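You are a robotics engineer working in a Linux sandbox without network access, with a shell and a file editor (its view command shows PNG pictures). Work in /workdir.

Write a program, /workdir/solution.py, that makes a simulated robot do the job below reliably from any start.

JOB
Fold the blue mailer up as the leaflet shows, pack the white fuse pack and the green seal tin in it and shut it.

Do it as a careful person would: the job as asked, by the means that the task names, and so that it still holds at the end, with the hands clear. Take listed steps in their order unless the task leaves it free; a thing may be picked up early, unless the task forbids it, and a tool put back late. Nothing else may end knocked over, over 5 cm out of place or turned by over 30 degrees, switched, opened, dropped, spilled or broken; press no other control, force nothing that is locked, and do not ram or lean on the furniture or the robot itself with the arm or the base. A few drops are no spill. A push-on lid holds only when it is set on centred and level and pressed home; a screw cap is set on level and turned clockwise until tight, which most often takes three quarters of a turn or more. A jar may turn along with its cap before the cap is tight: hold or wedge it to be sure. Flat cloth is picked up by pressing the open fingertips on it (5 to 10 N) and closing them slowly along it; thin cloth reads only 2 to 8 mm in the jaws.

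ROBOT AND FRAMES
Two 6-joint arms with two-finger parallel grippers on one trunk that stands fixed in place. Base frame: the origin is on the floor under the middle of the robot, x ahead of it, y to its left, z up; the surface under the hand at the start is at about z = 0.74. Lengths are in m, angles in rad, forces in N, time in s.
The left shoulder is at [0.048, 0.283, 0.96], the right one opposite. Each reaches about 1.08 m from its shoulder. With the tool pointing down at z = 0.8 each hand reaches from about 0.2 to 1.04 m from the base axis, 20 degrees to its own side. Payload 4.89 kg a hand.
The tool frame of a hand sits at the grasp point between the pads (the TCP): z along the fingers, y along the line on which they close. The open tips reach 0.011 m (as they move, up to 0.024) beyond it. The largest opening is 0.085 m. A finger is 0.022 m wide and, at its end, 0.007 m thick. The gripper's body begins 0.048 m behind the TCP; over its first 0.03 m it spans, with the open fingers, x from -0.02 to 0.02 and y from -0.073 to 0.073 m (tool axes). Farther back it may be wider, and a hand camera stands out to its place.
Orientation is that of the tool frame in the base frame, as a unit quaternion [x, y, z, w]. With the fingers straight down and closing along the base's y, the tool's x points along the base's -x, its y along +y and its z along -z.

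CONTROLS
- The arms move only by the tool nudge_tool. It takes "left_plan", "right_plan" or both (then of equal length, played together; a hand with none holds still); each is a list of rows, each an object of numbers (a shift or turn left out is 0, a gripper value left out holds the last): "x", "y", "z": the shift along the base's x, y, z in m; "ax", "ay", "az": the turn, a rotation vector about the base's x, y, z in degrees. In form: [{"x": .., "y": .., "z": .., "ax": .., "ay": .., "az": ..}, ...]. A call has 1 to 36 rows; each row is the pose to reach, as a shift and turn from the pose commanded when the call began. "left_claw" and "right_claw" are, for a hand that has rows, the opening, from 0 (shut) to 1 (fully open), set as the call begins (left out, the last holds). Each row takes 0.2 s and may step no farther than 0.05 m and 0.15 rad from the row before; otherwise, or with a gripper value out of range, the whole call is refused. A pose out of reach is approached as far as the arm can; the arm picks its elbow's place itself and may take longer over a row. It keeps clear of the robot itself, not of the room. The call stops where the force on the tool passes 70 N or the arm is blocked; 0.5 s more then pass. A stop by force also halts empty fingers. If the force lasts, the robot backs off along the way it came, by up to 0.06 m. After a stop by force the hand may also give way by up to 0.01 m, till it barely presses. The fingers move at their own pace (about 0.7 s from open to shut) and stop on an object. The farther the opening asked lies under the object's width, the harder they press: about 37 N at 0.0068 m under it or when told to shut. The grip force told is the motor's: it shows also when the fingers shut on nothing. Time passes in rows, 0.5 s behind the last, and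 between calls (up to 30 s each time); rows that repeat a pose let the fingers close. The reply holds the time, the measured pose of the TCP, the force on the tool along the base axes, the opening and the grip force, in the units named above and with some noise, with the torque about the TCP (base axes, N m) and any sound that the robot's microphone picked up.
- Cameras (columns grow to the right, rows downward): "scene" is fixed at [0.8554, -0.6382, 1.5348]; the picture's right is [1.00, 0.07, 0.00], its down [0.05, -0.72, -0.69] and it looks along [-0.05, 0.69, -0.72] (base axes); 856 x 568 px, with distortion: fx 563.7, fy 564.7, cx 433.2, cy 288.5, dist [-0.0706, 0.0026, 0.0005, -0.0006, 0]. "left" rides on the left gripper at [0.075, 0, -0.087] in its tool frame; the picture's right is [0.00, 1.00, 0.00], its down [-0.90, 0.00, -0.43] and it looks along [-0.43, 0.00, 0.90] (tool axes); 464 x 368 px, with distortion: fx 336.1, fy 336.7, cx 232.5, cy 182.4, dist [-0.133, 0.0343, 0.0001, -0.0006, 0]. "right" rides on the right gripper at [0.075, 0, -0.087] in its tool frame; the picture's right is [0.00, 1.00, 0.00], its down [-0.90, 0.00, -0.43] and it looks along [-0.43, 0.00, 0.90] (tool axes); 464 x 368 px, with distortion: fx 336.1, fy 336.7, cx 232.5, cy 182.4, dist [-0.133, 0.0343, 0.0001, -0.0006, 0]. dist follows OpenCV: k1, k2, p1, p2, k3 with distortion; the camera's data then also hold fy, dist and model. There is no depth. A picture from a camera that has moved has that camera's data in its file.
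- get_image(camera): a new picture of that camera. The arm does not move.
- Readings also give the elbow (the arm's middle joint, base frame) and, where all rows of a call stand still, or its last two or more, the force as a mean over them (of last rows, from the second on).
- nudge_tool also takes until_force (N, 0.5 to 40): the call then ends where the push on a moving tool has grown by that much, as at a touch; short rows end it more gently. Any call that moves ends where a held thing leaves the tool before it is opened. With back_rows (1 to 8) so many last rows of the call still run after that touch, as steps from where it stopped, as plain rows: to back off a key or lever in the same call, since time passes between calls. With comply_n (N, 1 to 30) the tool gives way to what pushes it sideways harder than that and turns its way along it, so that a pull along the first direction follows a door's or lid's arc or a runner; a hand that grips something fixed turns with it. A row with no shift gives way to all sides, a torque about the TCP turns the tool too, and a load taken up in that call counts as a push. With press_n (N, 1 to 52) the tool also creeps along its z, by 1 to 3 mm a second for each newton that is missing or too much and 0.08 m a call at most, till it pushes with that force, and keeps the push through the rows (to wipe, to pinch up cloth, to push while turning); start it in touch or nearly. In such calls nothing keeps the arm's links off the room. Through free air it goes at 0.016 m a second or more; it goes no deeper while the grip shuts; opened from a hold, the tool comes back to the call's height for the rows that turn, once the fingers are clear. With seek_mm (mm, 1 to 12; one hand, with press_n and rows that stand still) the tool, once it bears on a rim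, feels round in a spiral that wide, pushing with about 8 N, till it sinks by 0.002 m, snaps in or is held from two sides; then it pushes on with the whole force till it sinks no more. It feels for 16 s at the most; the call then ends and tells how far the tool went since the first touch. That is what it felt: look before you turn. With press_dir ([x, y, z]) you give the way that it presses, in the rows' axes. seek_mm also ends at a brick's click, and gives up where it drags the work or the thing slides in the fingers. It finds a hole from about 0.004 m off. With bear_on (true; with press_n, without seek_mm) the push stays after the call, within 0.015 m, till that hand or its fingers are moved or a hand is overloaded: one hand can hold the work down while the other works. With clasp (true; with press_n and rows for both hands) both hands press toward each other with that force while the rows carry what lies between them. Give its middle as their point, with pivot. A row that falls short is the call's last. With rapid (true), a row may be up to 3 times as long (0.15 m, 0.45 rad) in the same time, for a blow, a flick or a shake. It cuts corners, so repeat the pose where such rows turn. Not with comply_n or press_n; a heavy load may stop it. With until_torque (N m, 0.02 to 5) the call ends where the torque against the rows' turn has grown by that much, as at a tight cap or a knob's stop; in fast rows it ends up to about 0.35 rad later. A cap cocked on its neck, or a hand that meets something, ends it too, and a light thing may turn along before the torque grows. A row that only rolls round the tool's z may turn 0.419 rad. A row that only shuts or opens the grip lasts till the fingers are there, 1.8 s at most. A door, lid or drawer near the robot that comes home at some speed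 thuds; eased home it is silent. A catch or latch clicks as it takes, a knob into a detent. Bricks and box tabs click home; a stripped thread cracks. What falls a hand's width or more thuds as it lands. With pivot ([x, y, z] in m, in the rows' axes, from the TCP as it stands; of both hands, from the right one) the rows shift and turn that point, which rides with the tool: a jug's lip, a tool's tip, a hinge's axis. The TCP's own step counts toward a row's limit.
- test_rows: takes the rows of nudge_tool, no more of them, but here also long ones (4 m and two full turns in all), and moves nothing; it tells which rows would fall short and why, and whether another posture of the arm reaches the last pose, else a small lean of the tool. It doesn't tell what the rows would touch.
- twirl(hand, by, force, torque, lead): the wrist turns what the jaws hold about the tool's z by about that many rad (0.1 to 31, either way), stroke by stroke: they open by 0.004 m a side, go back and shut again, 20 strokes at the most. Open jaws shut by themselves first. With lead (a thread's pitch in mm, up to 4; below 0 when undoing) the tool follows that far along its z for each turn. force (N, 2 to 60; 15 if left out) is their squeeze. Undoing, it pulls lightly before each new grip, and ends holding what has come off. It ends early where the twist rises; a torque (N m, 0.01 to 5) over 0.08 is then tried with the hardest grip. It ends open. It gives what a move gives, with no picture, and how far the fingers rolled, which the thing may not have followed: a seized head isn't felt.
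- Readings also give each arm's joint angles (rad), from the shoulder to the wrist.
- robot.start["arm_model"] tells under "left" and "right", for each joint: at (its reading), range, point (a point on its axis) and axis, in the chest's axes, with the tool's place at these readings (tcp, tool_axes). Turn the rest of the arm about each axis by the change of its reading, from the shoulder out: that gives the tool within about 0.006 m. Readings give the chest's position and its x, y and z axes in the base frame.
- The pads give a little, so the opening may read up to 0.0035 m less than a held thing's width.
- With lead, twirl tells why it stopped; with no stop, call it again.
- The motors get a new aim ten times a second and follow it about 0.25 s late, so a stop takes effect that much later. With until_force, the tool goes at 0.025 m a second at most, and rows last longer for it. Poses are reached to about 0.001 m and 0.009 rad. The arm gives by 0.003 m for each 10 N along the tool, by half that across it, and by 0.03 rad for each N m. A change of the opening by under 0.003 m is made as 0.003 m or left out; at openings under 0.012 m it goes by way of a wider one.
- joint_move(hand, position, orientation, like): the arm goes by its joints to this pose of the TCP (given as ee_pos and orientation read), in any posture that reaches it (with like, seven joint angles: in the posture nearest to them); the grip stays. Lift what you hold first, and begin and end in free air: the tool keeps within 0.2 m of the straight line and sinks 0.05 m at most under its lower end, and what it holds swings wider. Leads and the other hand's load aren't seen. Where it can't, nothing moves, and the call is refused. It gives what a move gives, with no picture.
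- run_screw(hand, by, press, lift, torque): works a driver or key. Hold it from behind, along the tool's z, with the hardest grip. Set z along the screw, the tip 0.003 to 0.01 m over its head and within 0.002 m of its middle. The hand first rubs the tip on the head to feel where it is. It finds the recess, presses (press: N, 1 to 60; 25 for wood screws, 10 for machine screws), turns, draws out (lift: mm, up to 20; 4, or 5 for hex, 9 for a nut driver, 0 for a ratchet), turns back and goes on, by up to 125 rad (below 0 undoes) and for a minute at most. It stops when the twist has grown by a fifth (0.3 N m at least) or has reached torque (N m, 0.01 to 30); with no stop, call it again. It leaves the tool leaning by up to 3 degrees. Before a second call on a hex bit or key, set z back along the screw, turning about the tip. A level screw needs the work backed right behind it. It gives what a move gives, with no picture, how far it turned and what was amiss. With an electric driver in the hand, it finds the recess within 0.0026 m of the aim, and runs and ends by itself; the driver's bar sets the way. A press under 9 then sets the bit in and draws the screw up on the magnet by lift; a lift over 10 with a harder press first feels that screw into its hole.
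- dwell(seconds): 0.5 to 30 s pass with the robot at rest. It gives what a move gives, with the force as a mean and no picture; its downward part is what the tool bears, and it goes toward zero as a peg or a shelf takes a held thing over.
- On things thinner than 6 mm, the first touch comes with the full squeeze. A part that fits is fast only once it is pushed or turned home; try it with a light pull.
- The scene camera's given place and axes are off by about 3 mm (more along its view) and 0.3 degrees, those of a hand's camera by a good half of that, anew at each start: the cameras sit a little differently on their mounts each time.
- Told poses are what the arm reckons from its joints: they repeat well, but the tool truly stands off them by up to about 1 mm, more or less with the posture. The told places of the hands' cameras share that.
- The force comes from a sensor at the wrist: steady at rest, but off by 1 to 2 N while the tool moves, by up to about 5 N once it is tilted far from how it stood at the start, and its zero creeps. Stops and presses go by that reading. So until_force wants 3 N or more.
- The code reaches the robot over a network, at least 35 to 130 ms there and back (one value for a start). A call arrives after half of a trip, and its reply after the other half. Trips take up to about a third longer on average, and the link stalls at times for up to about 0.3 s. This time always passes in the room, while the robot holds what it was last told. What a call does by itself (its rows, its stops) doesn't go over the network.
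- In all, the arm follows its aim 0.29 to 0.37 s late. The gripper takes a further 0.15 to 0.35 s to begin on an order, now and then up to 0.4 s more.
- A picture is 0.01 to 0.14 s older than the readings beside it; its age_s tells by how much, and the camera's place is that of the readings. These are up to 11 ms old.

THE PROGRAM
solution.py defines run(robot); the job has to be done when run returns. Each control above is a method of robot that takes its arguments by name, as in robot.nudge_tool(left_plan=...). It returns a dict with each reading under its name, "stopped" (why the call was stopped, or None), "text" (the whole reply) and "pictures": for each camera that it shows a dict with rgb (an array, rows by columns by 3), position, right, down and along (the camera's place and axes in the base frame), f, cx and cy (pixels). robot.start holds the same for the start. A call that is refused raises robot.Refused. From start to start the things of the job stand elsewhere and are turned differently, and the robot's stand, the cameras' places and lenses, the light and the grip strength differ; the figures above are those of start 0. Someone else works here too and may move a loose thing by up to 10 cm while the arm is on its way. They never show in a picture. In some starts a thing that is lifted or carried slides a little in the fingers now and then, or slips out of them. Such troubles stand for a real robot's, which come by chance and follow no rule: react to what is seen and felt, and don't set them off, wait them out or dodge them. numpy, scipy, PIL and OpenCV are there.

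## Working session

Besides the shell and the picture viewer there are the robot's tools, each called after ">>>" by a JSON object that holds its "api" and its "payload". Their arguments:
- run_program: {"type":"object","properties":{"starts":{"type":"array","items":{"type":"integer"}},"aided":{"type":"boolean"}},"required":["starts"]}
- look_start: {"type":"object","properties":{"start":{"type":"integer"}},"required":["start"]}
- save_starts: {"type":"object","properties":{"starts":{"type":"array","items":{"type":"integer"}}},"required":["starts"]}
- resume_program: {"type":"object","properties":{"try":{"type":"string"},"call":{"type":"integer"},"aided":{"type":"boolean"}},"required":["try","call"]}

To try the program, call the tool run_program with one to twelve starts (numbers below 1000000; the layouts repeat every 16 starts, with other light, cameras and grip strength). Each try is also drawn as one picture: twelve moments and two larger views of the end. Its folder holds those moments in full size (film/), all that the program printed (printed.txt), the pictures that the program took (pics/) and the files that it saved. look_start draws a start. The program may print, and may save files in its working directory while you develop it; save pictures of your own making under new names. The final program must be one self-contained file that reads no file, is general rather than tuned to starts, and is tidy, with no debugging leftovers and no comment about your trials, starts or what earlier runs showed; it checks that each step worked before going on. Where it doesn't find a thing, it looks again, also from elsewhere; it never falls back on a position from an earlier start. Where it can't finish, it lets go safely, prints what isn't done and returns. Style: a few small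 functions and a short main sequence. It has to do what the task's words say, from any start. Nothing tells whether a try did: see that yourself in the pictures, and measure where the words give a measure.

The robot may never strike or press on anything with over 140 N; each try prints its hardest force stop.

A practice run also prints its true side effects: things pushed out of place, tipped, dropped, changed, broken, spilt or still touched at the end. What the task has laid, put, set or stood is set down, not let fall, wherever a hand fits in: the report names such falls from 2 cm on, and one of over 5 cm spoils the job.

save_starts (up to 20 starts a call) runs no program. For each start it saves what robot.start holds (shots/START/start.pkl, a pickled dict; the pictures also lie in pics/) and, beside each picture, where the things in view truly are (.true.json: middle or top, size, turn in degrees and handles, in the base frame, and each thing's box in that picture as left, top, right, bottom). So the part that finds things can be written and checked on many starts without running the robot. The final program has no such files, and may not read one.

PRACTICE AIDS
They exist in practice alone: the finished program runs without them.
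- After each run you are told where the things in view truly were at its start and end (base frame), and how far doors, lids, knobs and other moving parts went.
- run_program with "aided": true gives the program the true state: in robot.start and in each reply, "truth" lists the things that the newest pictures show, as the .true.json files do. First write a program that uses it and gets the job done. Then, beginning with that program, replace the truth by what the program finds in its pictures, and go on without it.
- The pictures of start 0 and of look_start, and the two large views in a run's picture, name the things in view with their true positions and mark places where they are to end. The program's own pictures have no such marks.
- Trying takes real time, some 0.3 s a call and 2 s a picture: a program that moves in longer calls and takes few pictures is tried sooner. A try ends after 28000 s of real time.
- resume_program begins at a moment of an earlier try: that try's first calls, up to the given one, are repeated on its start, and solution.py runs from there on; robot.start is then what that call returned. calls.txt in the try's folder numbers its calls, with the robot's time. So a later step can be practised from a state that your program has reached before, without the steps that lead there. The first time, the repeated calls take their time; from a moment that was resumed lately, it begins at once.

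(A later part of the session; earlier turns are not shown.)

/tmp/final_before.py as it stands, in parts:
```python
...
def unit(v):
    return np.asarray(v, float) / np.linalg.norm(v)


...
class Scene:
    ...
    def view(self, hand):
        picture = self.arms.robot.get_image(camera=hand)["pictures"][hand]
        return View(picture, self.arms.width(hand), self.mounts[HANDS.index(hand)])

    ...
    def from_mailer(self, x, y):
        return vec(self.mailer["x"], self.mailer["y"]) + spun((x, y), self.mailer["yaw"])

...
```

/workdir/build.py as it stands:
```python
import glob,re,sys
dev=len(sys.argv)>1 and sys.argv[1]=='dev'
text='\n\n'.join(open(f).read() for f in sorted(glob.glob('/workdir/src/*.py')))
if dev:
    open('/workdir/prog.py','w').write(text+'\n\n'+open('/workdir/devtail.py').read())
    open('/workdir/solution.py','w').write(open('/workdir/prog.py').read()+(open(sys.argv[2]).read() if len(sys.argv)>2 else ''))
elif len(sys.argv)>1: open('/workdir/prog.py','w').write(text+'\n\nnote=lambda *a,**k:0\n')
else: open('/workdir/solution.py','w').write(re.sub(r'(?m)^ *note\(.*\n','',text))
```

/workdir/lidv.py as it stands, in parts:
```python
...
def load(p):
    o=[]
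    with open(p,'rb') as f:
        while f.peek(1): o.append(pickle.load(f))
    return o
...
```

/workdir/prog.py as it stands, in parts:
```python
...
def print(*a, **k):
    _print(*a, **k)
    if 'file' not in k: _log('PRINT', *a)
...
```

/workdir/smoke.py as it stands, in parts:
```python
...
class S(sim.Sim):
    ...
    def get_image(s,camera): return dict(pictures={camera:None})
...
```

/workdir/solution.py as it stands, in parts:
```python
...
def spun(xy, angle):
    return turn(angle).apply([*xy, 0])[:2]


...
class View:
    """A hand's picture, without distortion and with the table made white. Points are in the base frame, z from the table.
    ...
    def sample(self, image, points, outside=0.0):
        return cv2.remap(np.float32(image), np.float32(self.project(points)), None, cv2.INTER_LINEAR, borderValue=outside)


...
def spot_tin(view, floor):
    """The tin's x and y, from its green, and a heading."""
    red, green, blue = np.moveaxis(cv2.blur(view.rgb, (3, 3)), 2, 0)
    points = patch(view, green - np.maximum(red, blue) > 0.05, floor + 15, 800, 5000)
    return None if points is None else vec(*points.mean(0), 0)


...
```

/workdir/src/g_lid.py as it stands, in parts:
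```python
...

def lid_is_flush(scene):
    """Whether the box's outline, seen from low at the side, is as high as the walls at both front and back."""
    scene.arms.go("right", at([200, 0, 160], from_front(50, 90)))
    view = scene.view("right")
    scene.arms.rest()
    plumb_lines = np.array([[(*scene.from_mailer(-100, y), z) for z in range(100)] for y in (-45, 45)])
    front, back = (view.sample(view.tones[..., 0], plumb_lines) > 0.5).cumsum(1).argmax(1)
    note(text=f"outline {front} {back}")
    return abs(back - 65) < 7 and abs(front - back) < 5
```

View /workdir/runs/061_start69/film.png

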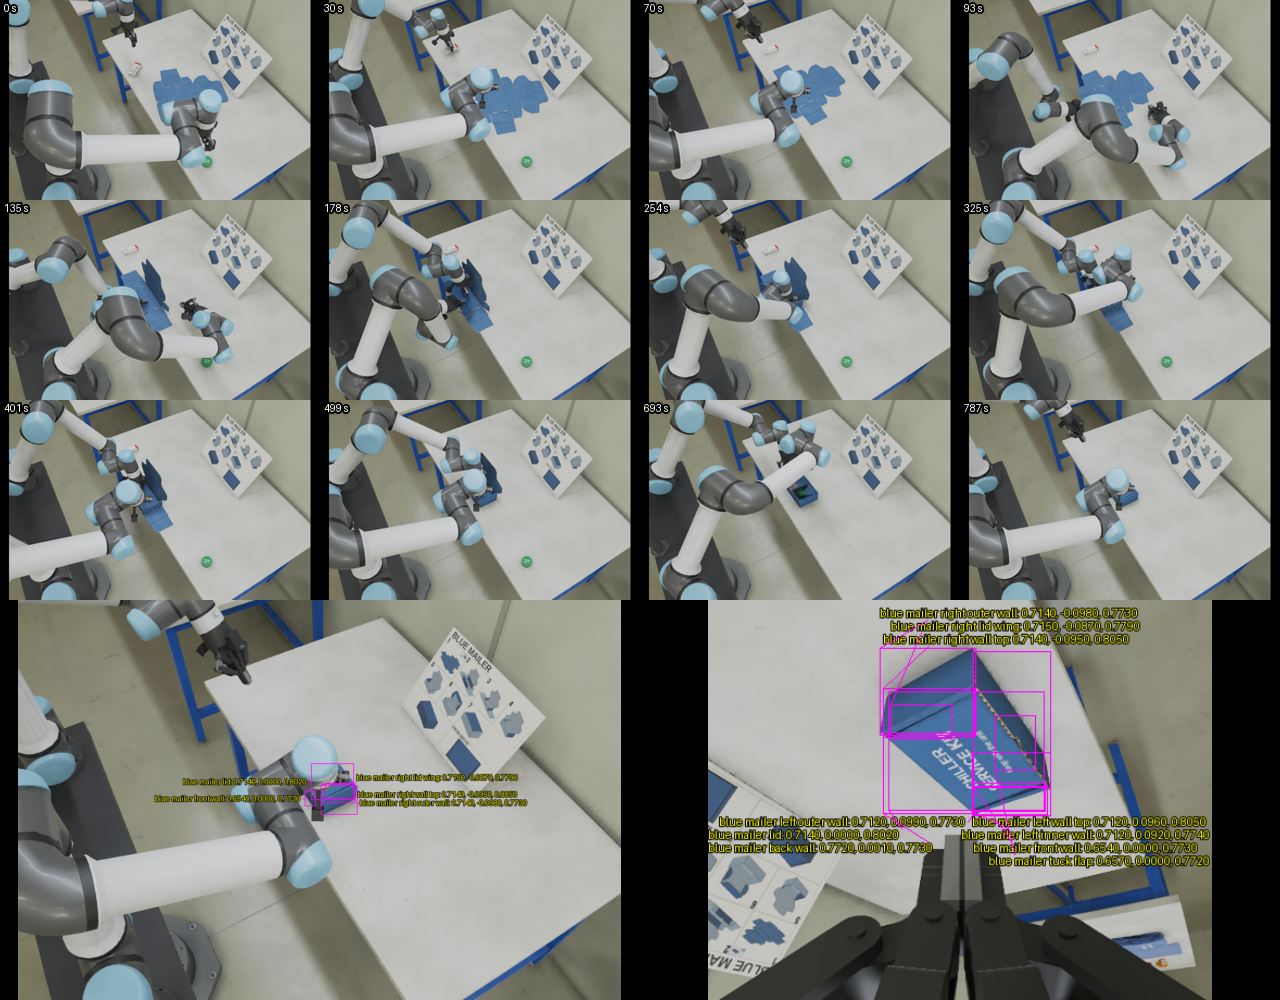

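```bash
cd /workdir && python3 - <<'E'
import cv2, numpy as np, glob
fs=['runs/061_start69/pics/395_right.png','runs/061_start69/pics/423_right.png','runs/061_start70/pics/454_right.png','runs/061_start70/pics/481_right.png','runs/061_start64/pics/455_right.png','runs/061_start65/pics/462_right.png','runs/061_start66/pics/424_right.png','runs/061_start67/pics/406_right.png','runs/061_start71/pics/414_right.png']
ims=[]
for f in fs:
    im=cv2.imread(f); cv2.putText(im,f[9:],(5,15),0,0.5,(0,0,255),1); ims.append(im)
cv2.imwrite('/tmp/flush.png',np.vstack([np.hstack(ims[i:i+3]) for i in (0,3,6)]))
E
cat runs/061_start69/pics/395_right.json | head -40; ls runs/061_start69
```

```text
{"position": [0.7217, -0.334, 0.9133], "right": [-0.9997, -0.0243, 0.0006], "down": [-0.0056, 0.2497, 0.9683], "along": [-0.0237, 0.968, -0.2497], "f": 336.1, "cx": 232.5, "cy": 182.4, "fy": 336.7, "dist": [-0.133, 0.0343, 0.0001, -0.0006, 0], "model": "radial", "age_s": 0.033}calls.txt
film
film.png
pics
printed.txt
solution.py
```

View /tmp/flush.png

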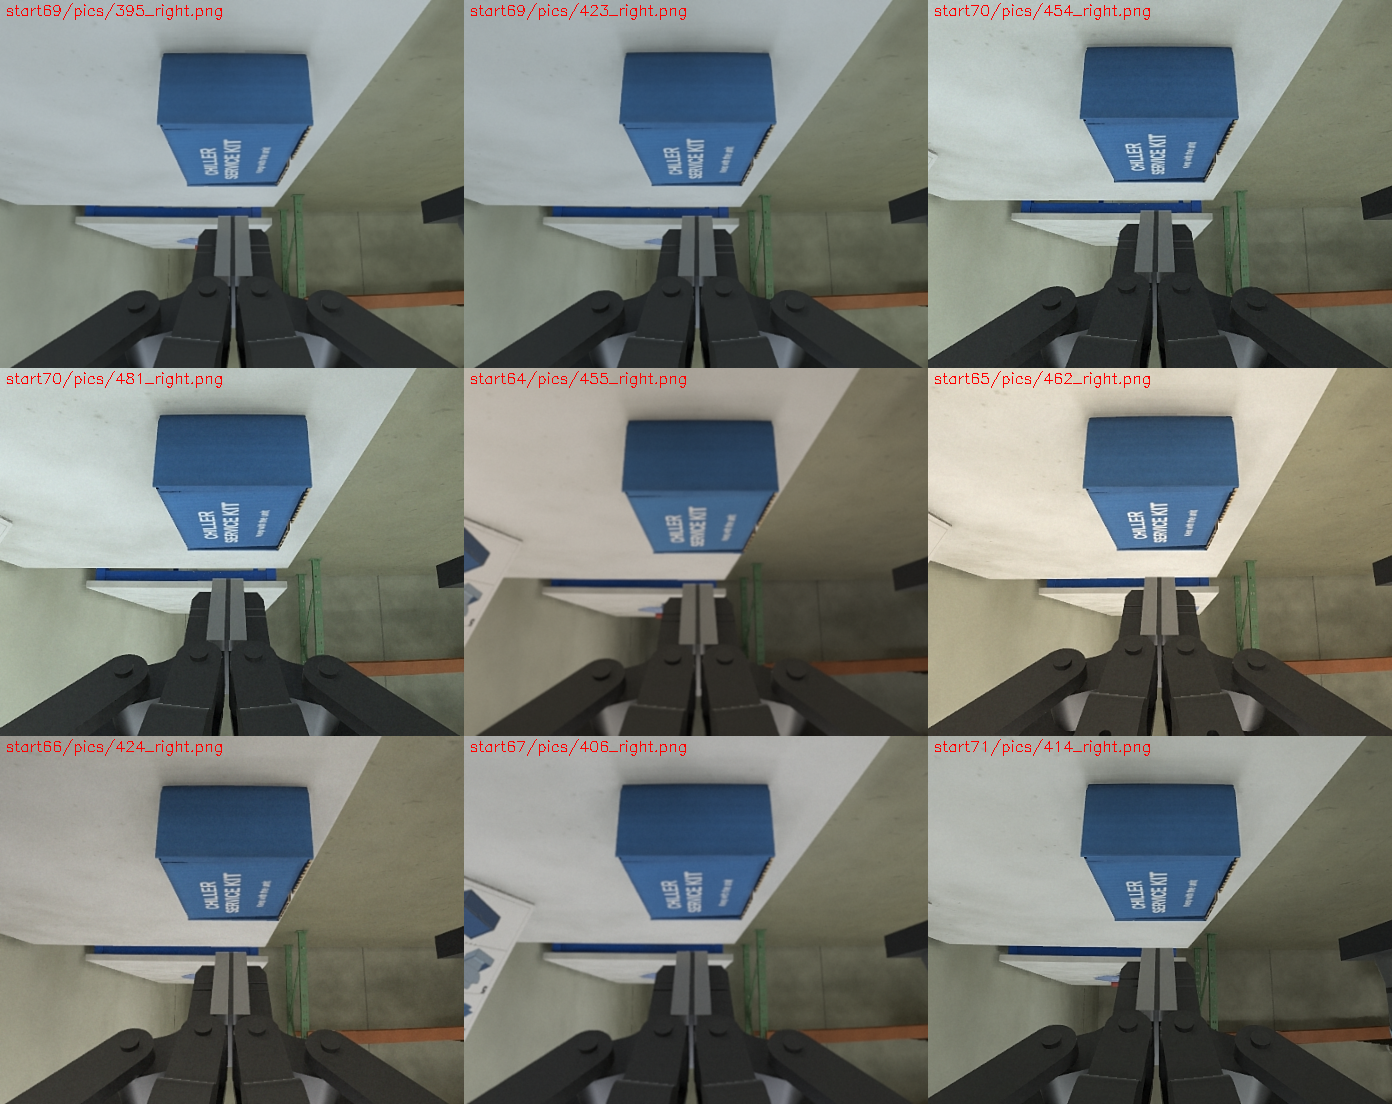

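```bash
cd /workdir && cat > /tmp/fl.py <<'E'
import cv2, numpy as np, json, sys
sys.path.insert(0,'/workdir')
import solution as S
cases={'69':('395',0.714,0.0,0.712,0.099,0.714,-0.098),'70':('454',0.713,-0.004,0.715,0.094,0.71,-0.103),'64':('455',.736,.001,.733,.1,.738,-.097),'65':('462',.714,-.004,.719,.095,.709,-.102),'66':('424',.731,0,.731,.098,.731,-.099),'67':('406',.712,-.001,.709,.097,.714,-.1),'68':('413',.715,.001,.712,.099,.718,-.098),'71':('414',.713,.003,.707,.101,.719,-.095)}
for s,(n,x,y,lx,ly,rx,ry) in cases.items():
    f=f'runs/061_start{s}/pics/{n}_right'
    p=json.load(open(f+'.json')); p['rgb']=cv2.imread(f+'.png')[...,::-1]
    v=S.View(p,0,np.zeros(6))
    yaw=np.degrees(np.arctan2(ry-ly,rx-lx))
    fm=lambda a,b: np.array([x,y])*1000+S.spun((a,b),yaw)
    pl=np.array([[(*fm(-100,yy),z) for z in range(100)] for yy in (-45,45)])
    b=v.sample(v.tones[...,0],pl)>0.5
    print(s,b.cumsum(1).argmax(1))
    for r in b: print('   ',''.join('#' if k else '.' for k in r))
E
python3 /tmp/fl.py
```

```text
69 [65 99]
    ############......................################################..................................
    ##################################################################..............................####
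70 [99 99]
    ######........#################################################........................#############
    ###############################################################............................#########
64 [65 65]
    #############...............######################################..................................
    ##################################################################..................................
65 [63 62]
    ########........################################################....................................
    ###########......##############################################.....................................
66 [66 65]
    ############........###############################################.................................
    #############......###############################################..................................
67 [64 99]
    #########........################################################...................................
    ############.............########################################..................................#
68 [65 65]
    ############................######################################..................................
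    ##################################################################..................................
71 [65 65]
    #########.......##################################################..................................
    ###########..........#############################################..................................
```

```bash
cd /workdir && cp -r src old/src_061 && python3 - <<'E'
p='src/g_lid.py'; s=open(p).read()
i=s.index('def lid_is_flush'); print(s[i:])
E
grep -l "flush" runs/05[789]_*/printed.txt runs/060_*/printed.txt; grep -n -i "outline\|flush" runs/059_*/log.txt | head -20
```

```text
def lid_is_flush(scene):
    """Whether the box's outline, seen from low at the side, is as high as the walls at both front and back."""
    scene.arms.go("right", at([200, 0, 160], from_front(50, 90)))
    view = scene.view("right")
    scene.arms.rest()
    plumb_lines = np.array([[(*scene.from_mailer(-100, y), z) for z in range(100)] for y in (-45, 45)])
    front, back = (view.sample(view.tones[..., 0], plumb_lines) > 0.5).cumsum(1).argmax(1)
    note(text=f"outline {front} {back}")
    return abs(back - 65) < 7 and abs(front - back) < 5

runs/059_start51/printed.txt
runs/059_start48/log.txt:81:424    outline 64 65 l[ 1 -1  0]w0 r[0 0 1]w0
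runs/059_start49/log.txt:95:474    outline 64 64 l[-1  3  2]w0 r[ 1 -1  0]w0
runs/059_start50/log.txt:92:454    outline 66 65 l[1 1 0]w0 r[0 0 0]w0
runs/059_start51/log.txt:85:385    outline 75 66 l[0 1 1]w0 r[0 1 0]w0
runs/059_start51/log.txt:95:411    outline 75 65 l[1 1 1]w0 r[ 0  1 -1]w0
runs/059_start51/log.txt:96:413 PRINT Stopped: the lid does not lie flush. Not done: shut the lid
```

```bash
cd /workdir && python3 - <<'E'
p='src/g_lid.py'; s=open(p).read()
old='''    plumb_lines = np.array([[(*scene.from_mailer(-100, y), z) for z in range(100)] for y in (-45, 45)])
    front, back = (view.sample(view.tones[..., 0], plumb_lines) > 0.5).cumsum(1).argmax(1)
'''
new='''    heights = np.arange(50, 90)
    plumb_lines = np.array([[(*scene.from_mailer(-100, y), z) for z in heights] for y in (-45, 45)])
    front, back = heights[(view.sample(view.tones[..., 0], plumb_lines) > 0.5).argmin(1)]
'''
assert old in s
open(p,'w').write(s.replace(old,new))
E
ls runs/059_start51/pics | grep png | tail -7; grep LOC runs/059_start51/log.txt | tail -2 | cut -c1-200
cat >> /tmp/fl.py <<'E'
print('--- new rule')
def new(f,x,y,yaw):
    p=json.load(open(f+'.json')); p['rgb']=cv2.imread(f+'.png')[...,::-1]
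    v=S.View(p,0,np.zeros(6))
    fm=lambda a,b: np.array([x,y])+S.spun((a,b),yaw)
    h=np.arange(50,90)
    pl=np.array([[(*fm(-100,yy),z) for z in h] for yy in (-45,45)])
    b=v.sample(v.tones[...,0],pl)>0.5
    return h[b.argmin(1)], [''.join('#' if k else '.' for k in r) for r in b]
for s,(n,x,y,lx,ly,rx,ry) in cases.items():
    print(s,*new(f'runs/061_start{s}/pics/{n}_right',1000*x,1000*y,np.degrees(np.arctan2(ry-ly,rx-lx))))
import glob,pickle
for s in (48,49,50,51):
    f=sorted(glob.glob(f'runs/059_start{s}/pics/*_right.png'))[-1][:-4]
    p=json.load(open(f+'.json'))
    yaw=np.degrees(np.arctan2(-p['along'][1],-p['along'][0]))
    c=np.array(p['position'][:2])*1000+S.unit(p['along'][:2])*334
    print(s,f,c.round(),round(yaw,1),*new(f,*c,yaw))
E
python3 /tmp/fl.py | sed -n '/new rule/,$p'
```

```text
406_right.png
430_left.png
431_right.png
433_right.png
457_left.png
458_right.png
460_right.png
382 LOC [713.6   1.2 -89.9] err [2.6 0.2 0.1] ag 0.87 lid=89(82) tuck=92   t=777.0
408 LOC [713.8   1.3 -90.2] err [ 2.8  0.3 -0.2] ag 0.87 lid=90(82) tuck=95(97)   t=833.8
--- new rule
69 [66 66] ['################........................', '################........................']
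70 [63 63] ['#############........................###', '#############...........................']
64 [66 66] ['################........................', '################........................']
65 [64 63] ['##############..........................', '#############...........................']
66 [67 66] ['#################.......................', '################........................']
67 [65 65] ['###############.........................', '###############.........................']
68 [66 66] ['################........................', '################........................']
71 [66 66] ['################........................', '################........................']
48 runs/059_start48/pics/474_right [725. -17.] -88.6 [64 64] ['##############..........................', '##############..........................']
49 runs/059_start49/pics/527_right [713.   1.] -89.2 [63 63] ['#############...........................', '#############...........................']
50 runs/059_start50/pics/503_right [726.  27.] -73.1 [66 65] ['################........................', '###############.........................']
51 runs/059_start51/pics/460_right [714.   1.] -90.3 [50 63] ['......################..................', '#############...........................']
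```

```bash
cd /workdir && ls runs/061_start64/pics | grep png | tr '\n' ' '; echo; ls runs/061_start64/film; cat runs/061_start64/printed.txt
```

```text
000_left.png 000_right.png 000_scene.png 002_left.png 003_right.png 005_left.png 006_right.png 009_left.png 010_right.png 013_right.png 015_right.png 026_right.png 029_left.png 030_right.png 041_left.png 042_right.png 053_left.png 055_right.png 066_left.png 068_right.png 079_left.png 080_right.png 091_left.png 092_right.png 103_left.png 104_right.png 116_left.png 117_right.png 139_left.png 140_right.png 158_left.png 159_right.png 186_left.png 187_right.png 212_left.png 213_right.png 235_left.png 236_right.png 266_left.png 267_right.png 297_left.png 298_right.png 304_left.png 305_right.png 307_left.png 309_left.png 321_left.png 323_left.png 324_right.png 330_left.png 333_right.png 335_right.png 344_right.png 346_left.png 347_right.png 349_right.png 351_right.png 364_right.png 366_left.png 367_right.png 384_left.png 385_right.png 402_left.png 403_right.png 425_left.png 426_right.png 452_left.png 453_right.png 455_right.png 
00_0s.png
01_38s.png
02_67s.png
03_103s.png
04_136s.png
05_203s.png
06_257s.png
07_360s.png
08_447s.png
09_613s.png
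10_721s.png
11_814s.png
Backing off: the seal tin is not in the jaws
The mailer is folded, packed and shut.
```

```bash
cd /workdir && cp old/src_061/g_lid.py src/g_lid.py && sed -i 's/for z in range(100)\] for y in (-45, 45)/for z in range(78)] for y in (-45, 45)/' src/g_lid.py && diff old/src_061/g_lid.py src/g_lid.py; sed -i 's/h=np.arange(50,90)/h=np.arange(78)/; s/return h\[b.argmin(1)\].*/return [b.cumsum(1).argmax(1)]/' /tmp/fl.py && python3 /tmp/fl.py | sed -n '/new rule/,$p'
python3 - <<'E'
import cv2, numpy as np
fs=['330_left','335_right','344_right','347_right','351_right','364_right']
ims=[]
for f in fs:
    im=cv2.imread(f'/workdir/runs/061_start64/pics/{f}.png'); cv2.putText(im,f,(5,15),0,0.5,(0,0,255),1); ims.append(im)
cv2.imwrite('/tmp/slip.png',np.vstack([np.hstack(ims[i:i+3]) for i in (0,3)]))
E
```

```text
97c97
<     plumb_lines = np.array([[(*scene.from_mailer(-100, y), z) for z in range(100)] for y in (-45, 45)])
---
>     plumb_lines = np.array([[(*scene.from_mailer(-100, y), z) for z in range(78)] for y in (-45, 45)])
--- new rule
69 [65 65]
70 [62 62]
64 [65 65]
65 [63 62]
66 [66 65]
67 [64 64]
68 [65 65]
71 [65 65]
48 runs/059_start48/pics/474_right [725. -17.] -88.6 [63 63]
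49 runs/059_start49/pics/527_right [713.   1.] -89.2 [62 62]
50 runs/059_start50/pics/503_right [726.  27.] -73.1 [65 64]
51 runs/059_start51/pics/460_right [714.   1.] -90.3 [71 62]
```

View /tmp/slip.png

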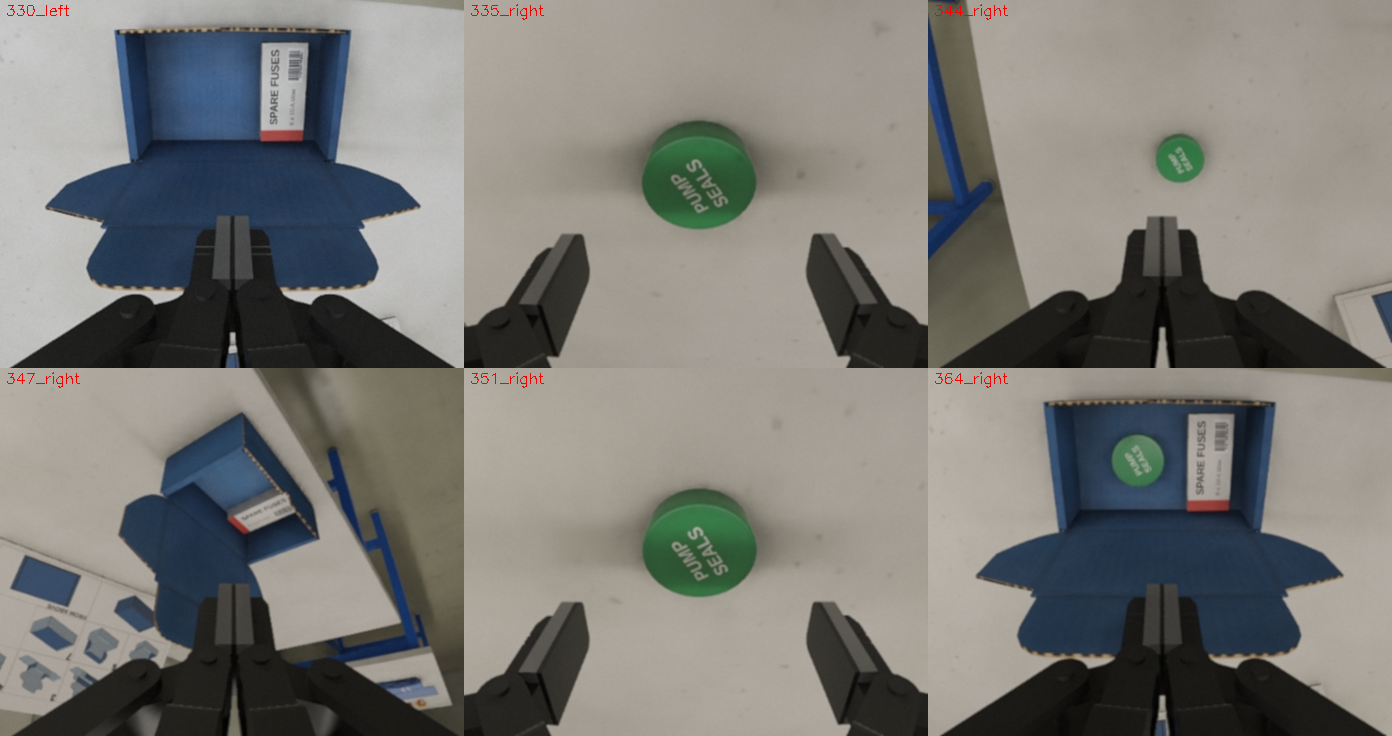

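```bash
cd /workdir && python3 - <<'E'
import cv2, numpy as np, json
import solution as S
for f,w in (('026_right',80),('333_right',84),('335_right',84),('344_right',0),('349_right',84),('351_right',84)):
    f='runs/061_start64/pics/'+f
    p=json.load(open(f+'.json')); p['rgb']=cv2.imread(f+'.png')[...,::-1]
    v=S.View(p,w,np.zeros(6)); print(f[-9:], S.spot_tin(v,0), p['position'])
E
grep -n "" runs/061_start64/calls.txt | sed -n '295,325p' | tr '\n' ';'
```

```text
026_right [ 882.27650806 -399.89659048    0.        ] [0.789, -0.4001, 0.9357]
333_right [ 882.33118361 -400.01517451    0.        ] [0.7898, -0.4016, 0.9424]
335_right [ 881.47011662 -399.84730321    0.        ] [0.7899, -0.4009, 0.883]
344_right [ 943.07385952 -379.38957277    0.        ] [0.8069, -0.4015, 1.1017]
349_right [ 943.14220705 -379.28441411    0.        ] [0.8511, -0.3801, 0.9431]
351_right [ 942.08376006 -379.10314557    0.        ] [0.8506, -0.3803, 0.8837]
295:295 580.3 s nudge_tool;296:296 581.6 s nudge_tool;297:297 583.5 s nudge_tool;298:298 585.2 s nudge_tool;299:299 585.4 s get_image;300:300 588.0 s nudge_tool;301:301 588.1 s get_image;302:302 588.3 s get_image;303:303 592.4 s nudge_tool;304:304 592.5 s get_image;305:305 593.7 s nudge_tool;306:306 593.8 s get_image;307:307 596.6 s nudge_tool;308:308 598.7 s nudge_tool;309:309 599.8 s nudge_tool;310:310 603.5 s nudge_tool;311:311 606.2 s nudge_tool;312:312 610.6 s nudge_tool;313:313 611.5 s nudge_tool;314:314 613.3 s nudge_tool;315:315 614.6 s nudge_tool;316:316 616.5 s nudge_tool;317:317 618.2 s nudge_tool;318:318 618.3 s get_image;319:319 620.8 s nudge_tool;320:320 620.9 s get_image;321:321 621.0 s get_image;322:322 624.7 s nudge_tool;323:323 629.6 s nudge_tool;324:324 631.9 s nudge_tool;325:325 633.4 s nudge_tool;
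```

```bash
cd /workdir && sed -n '286,299p' runs/061_start64/calls.txt | tr '\n' ';' && cat > solution.py <<'E'
def run(robot):
    r = robot.start
    print({k: r[k] for k in ("right_ee_pos", "right_grip_width", "right_contact_force", "stopped")})
    r = robot.get_image(camera="right")
    r = robot.get_image(camera="scene")
    print([t for t in r["truth"] if "tin" in str(t)])
E
```

```text
286 565.1 s get_image;287 567.5 s nudge_tool;288 570.3 s nudge_tool;289 570.4 s get_image;290 571.7 s nudge_tool;291 571.8 s get_image;292 574.6 s nudge_tool;293 576.9 s nudge_tool;294 578.0 s nudge_tool;295 580.3 s nudge_tool;296 581.6 s nudge_tool;297 583.5 s nudge_tool;298 585.2 s nudge_tool;299 585.4 s get_image;
```

>>> {"api": "resume_program", "payload": {"try": "061_start64", "call": 291, "aided": true}}

```text
start 64: the program ran to its end; ended at 572 s after 2 calls; force stops 0; side effects: none; picture: runs/062_start64/film.png
truly, at the start (base frame, m): blue mailer middle [0.848, 0.099, 0.741], turned 125.0 degrees; white fuse pack middle [0.86, 0.373, 0.749], turned 157.0 degrees; blue mailer inside top [0.844, 0.097, 0.743], turned 125.0 degrees; green seal tin middle [0.828, -0.282, 0.749], turned -148.0 degrees; blue mailer right inner wall middle [0.735, 0.263, 0.741], turned to 0.0 degrees (shut 90.0, open 0.0); blue mailer right wall top middle [0.754, 0.235, 0.741], turned to 0.0 degrees (shut 90.0, open 0.0); blue mailer right outer wall middle [0.774, 0.206, 0.741], turned to -0.0 degrees (shut 90.0, open 0.0); blue mailer right front ear middle [0.853, 0.249, 0.741], turned to -0.0 degrees (shut 90.0, open 0.0); blue mailer right back ear middle [0.706, 0.148, 0.741], turned to 0.0 degrees (shut 90.0, open 0.0); blue mailer tuck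 flap middle [0.63, -0.051, 0.741], turned to -0.0 degrees (shut 90.0, open 0.0); blue mailer left lid wing middle [0.762, -0.094, 0.741], turned to 0.0 degrees (shut 90.0, open 0.0); blue mailer right lid wing middle [0.637, 0.088, 0.741], turned to 0.0 degrees (shut 90.0, open 0.0); blue mailer lid middle [0.7, -0.003, 0.741], turned to -0.0 degrees (shut 90.0, open 0.0); blue mailer left back ear middle [0.843, -0.052, 0.741], turned to 0.0 degrees (shut 90.0, open 0.0); blue mailer front wall middle [0.922, 0.15, 0.741], turned to 0.0 degrees (shut 90.0, open 0.0); blue mailer back wall middle [0.773, 0.047, 0.741], turned to -0.0 degrees (shut 90.0, open 0.0)
truly, at the end (base frame, m): blue mailer middle [0.724, 0.001, 0.741], turned -88.0 degrees; white fuse pack middle [0.725, 0.052, 0.752], turned -177.0 degrees; blue mailer inside top [0.728, 0.001, 0.743], turned -88.0 degrees; green seal tin middle [0.88, -0.4, 0.749], turned -148.0 degrees; blue mailer left lid wing middle [0.78, 0.113, 0.863], turned to 0.3 degrees (shut 90.0, open 0.0); blue mailer tuck flap middle [0.784, 0.003, 0.947], turned to 0.2 degrees (shut 90.0, open 0.0); blue mailer left wall top middle [0.721, 0.096, 0.805], turned to 87.4 degrees (shut 90.0, open 0.0); blue mailer left front ear middle [0.688, 0.095, 0.772], turned to 89.5 degrees (shut 90.0, open 0.0); blue mailer right lid wing middle [0.787, -0.108, 0.863], turned to -0.4 degrees (shut 90.0, open 0.0); blue mailer left outer wall middle [0.721, 0.099, 0.773], turned to 89.6 degrees (shut 90.0, open 0.0); blue mailer left inner wall middle [0.721, 0.092, 0.774], turned to 91.9 degrees (shut 90.0, open 0.0); blue mailer lid middle [0.783, 0.003, 0.862], turned to 0.2 degrees (shut 90.0, open 0.0); blue mailer left back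 ear middle [0.754, 0.097, 0.772], turned to 89.5 degrees (shut 90.0, open 0.0); blue mailer right back ear middle [0.759, -0.093, 0.772], turned to 89.5 degrees (shut 90.0, open 0.0); blue mailer right outer wall middle [0.726, -0.098, 0.773], turned to 89.6 degrees (shut 90.0, open 0.0); blue mailer right wall top middle [0.726, -0.094, 0.805], turned to 88.2 degrees (shut 90.0, open 0.0)
truly, parts that move: blue mailer right inner wall turns from 90 (shut) to 0 (open) degrees: 0 at the start, 0 to 108.2 on the way, 91.2 at the end; blue mailer right wall top turns from 90 (shut) to 0 (open) degrees: 0 at the start, 0 to 99.3 on the way, 88.2 at the end; blue mailer right outer wall turns from 90 (shut) to 0 (open) degrees: -0 at the start, -0 to 90.4 on the way, 89.6 at the end; blue mailer right front ear turns from 90 (shut) to 0 (open) degrees: -0 at the start, -44 to 156.2 on the way, 89.5 at the end; blue mailer right back ear turns from 90 (shut) to 0 (open) degrees: 0 at the start, -29.6 to 160.4 on the way, 89.5 at the end; blue mailer tuck flap turns from 90 (shut) to 0 (open) degrees: -0 at the start, -0 to 0.3 on the way, 0.2 at the end; blue mailer left lid wing turns from 90 (shut) to 0 (open) degrees: 0 at the start, 0 to 0.4 on the way, 0.3 at the end; blue mailer right lid wing turns from 90 (shut) to 0 (open) degrees: 0 at the start, -7.9 to 13.3 on the way, -0.4 at the end
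{'right_ee_pos': [0.8783, -0.4009, 0.8099], 'right_grip_width': 0.0835, 'right_contact_force': [-0.5, 0.4, 0.2], 'stopped': None}
[{'name': 'green seal tin', 'centre': [0.88, -0.4, 0.749], 'size': [0.054, 0.054, 0.018], 'yaw': -148.0, 'tilt': 0, 'foot_top_z': [0.74, 0.758]}]
```

>>> {"api": "resume_program", "payload": {"try": "061_start64", "call": 292, "aided": true}}

```text
start 64: the program ran to its end; ended at 575 s after 2 calls; force stops 0; side effects: none; picture: runs/063_start64/film.png
truly, at the start (base frame, m): blue mailer middle [0.848, 0.099, 0.741], turned 125.0 degrees; white fuse pack middle [0.86, 0.373, 0.749], turned 157.0 degrees; blue mailer inside top [0.844, 0.097, 0.743], turned 125.0 degrees; green seal tin middle [0.828, -0.282, 0.749], turned -148.0 degrees; blue mailer right inner wall middle [0.735, 0.263, 0.741], turned to 0.0 degrees (shut 90.0, open 0.0); blue mailer right wall top middle [0.754, 0.235, 0.741], turned to 0.0 degrees (shut 90.0, open 0.0); blue mailer right outer wall middle [0.774, 0.206, 0.741], turned to -0.0 degrees (shut 90.0, open 0.0); blue mailer right front ear middle [0.853, 0.249, 0.741], turned to -0.0 degrees (shut 90.0, open 0.0); blue mailer right back ear middle [0.706, 0.148, 0.741], turned to 0.0 degrees (shut 90.0, open 0.0); blue mailer tuck flap middle [0.63, -0.051, 0.741], turned to -0.0 degrees (shut 90.0, open 0.0); blue mailer left lid wing middle [0.762, -0.094, 0.741], turned to 0.0 degrees (shut 90.0, open 0.0); blue mailer right lid wing middle [0.637, 0.088, 0.741], turned to 0.0 degrees (shut 90.0, open 0.0); blue mailer lid middle [0.7, -0.003, 0.741], turned to -0.0 degrees (shut 90.0, open 0.0); blue mailer left back ear middle [0.843, -0.052, 0.741], turned to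 0.0 degrees (shut 90.0, open 0.0); blue mailer front wall middle [0.922, 0.15, 0.741], turned to 0.0 degrees (shut 90.0, open 0.0); blue mailer back wall middle [0.773, 0.047, 0.741], turned to -0.0 degrees (shut 90.0, open 0.0)
truly, at the end (base frame, m): blue mailer middle [0.724, 0.001, 0.741], turned -88.0 degrees; white fuse pack middle [0.725, 0.052, 0.752], turned -177.0 degrees; blue mailer inside top [0.728, 0.001, 0.743], turned -88.0 degrees; green seal tin middle [0.941, -0.379, 0.749], turned -150.0 degrees; blue mailer left lid wing middle [0.78, 0.113, 0.863], turned to 0.3 degrees (shut 90.0, open 0.0); blue mailer tuck flap middle [0.784, 0.003, 0.947], turned to 0.2 degrees (shut 90.0, open 0.0); blue mailer left wall top middle [0.721, 0.096, 0.805], turned to 87.4 degrees (shut 90.0, open 0.0); blue mailer left front ear middle [0.688, 0.095, 0.772], turned to 89.5 degrees (shut 90.0, open 0.0); blue mailer left outer wall middle [0.721, 0.099, 0.773], turned to 89.6 degrees (shut 90.0, open 0.0); blue mailer left inner wall middle [0.721, 0.092, 0.774], turned to 91.9 degrees (shut 90.0, open 0.0); blue mailer right lid wing middle [0.787, -0.108, 0.863], turned to -0.4 degrees (shut 90.0, open 0.0); blue mailer lid middle [0.783, 0.003, 0.862], turned to 0.2 degrees (shut 90.0, open 0.0); blue mailer right back ear middle [0.759, -0.093, 0.772], turned to 89.5 degrees (shut 90.0, open 0.0); blue mailer left back ear middle [0.754, 0.097, 0.772], turned to 89.5 degrees (shut 90.0, open 0.0); blue mailer right outer wall middle [0.726, -0.098, 0.773], turned to 89.6 degrees (shut 90.0, open 0.0); blue mailer right wall top middle [0.726, -0.094, 0.805], turned to 88.2 degrees (shut 90.0, open 0.0)
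truly, parts that move: blue mailer right inner wall turns from 90 (shut) to 0 (open) degrees: 0 at the start, 0 to 0 on the way, 0 at the end; blue mailer right wall top turns from 90 (shut) to 0 (open) degrees: 0 at the start, 0 to 88.2 on the way, 88.2 at the end; blue mailer right outer wall turns from 90 (shut) to 0 (open) degrees: -0 at the start, -0 to 89.6 on the way, 89.6 at the end; blue mailer right front ear turns from 90 (shut) to 0 (open) degrees: -0 at the start, -0 to -0 on the way, -0 at the end; blue mailer right back ear turns from 90 (shut) to 0 (open) degrees: 0 at the start, 0 to 89.5 on the way, 89.5 at the end; blue mailer tuck flap turns from 90 (shut) to 0 (open) degrees: -0 at the start, -0 to 0.2 on the way, 0.2 at the end; blue mailer left lid wing turns from 90 (shut) to 0 (open) degrees: 0 at the start, 0 to 0.3 on the way, 0.3 at the end; blue mailer right lid wing turns from 90 (shut) to 0 (open) degrees: 0 at the start, -0.4 to 0 on the way, -0.4 at the end
{'right_ee_pos': [0.8778, -0.4008, 0.7644], 'right_grip_width': 0.0835, 'right_contact_force': [0.0, 0.0, 0.7], 'stopped': None}
[{'name': 'green seal tin', 'centre': [0.941, -0.379, 0.749], 'size': [0.054, 0.054, 0.018], 'yaw': -150.0, 'tilt': 0, 'foot_top_z': [0.74, 0.758]}]
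```

```bash
cd /workdir && python3 build.py && diff /tmp/final_before.py solution.py; md5sum solution.py
```

```text
1110c1110
<     plumb_lines = np.array([[(*scene.from_mailer(-100, y), z) for z in range(100)] for y in (-45, 45)])
---
>     plumb_lines = np.array([[(*scene.from_mailer(-100, y), z) for z in range(78)] for y in (-45, 45)])
e2154ecc44ca3e38abc94b0073a7c5ae  solution.py
```

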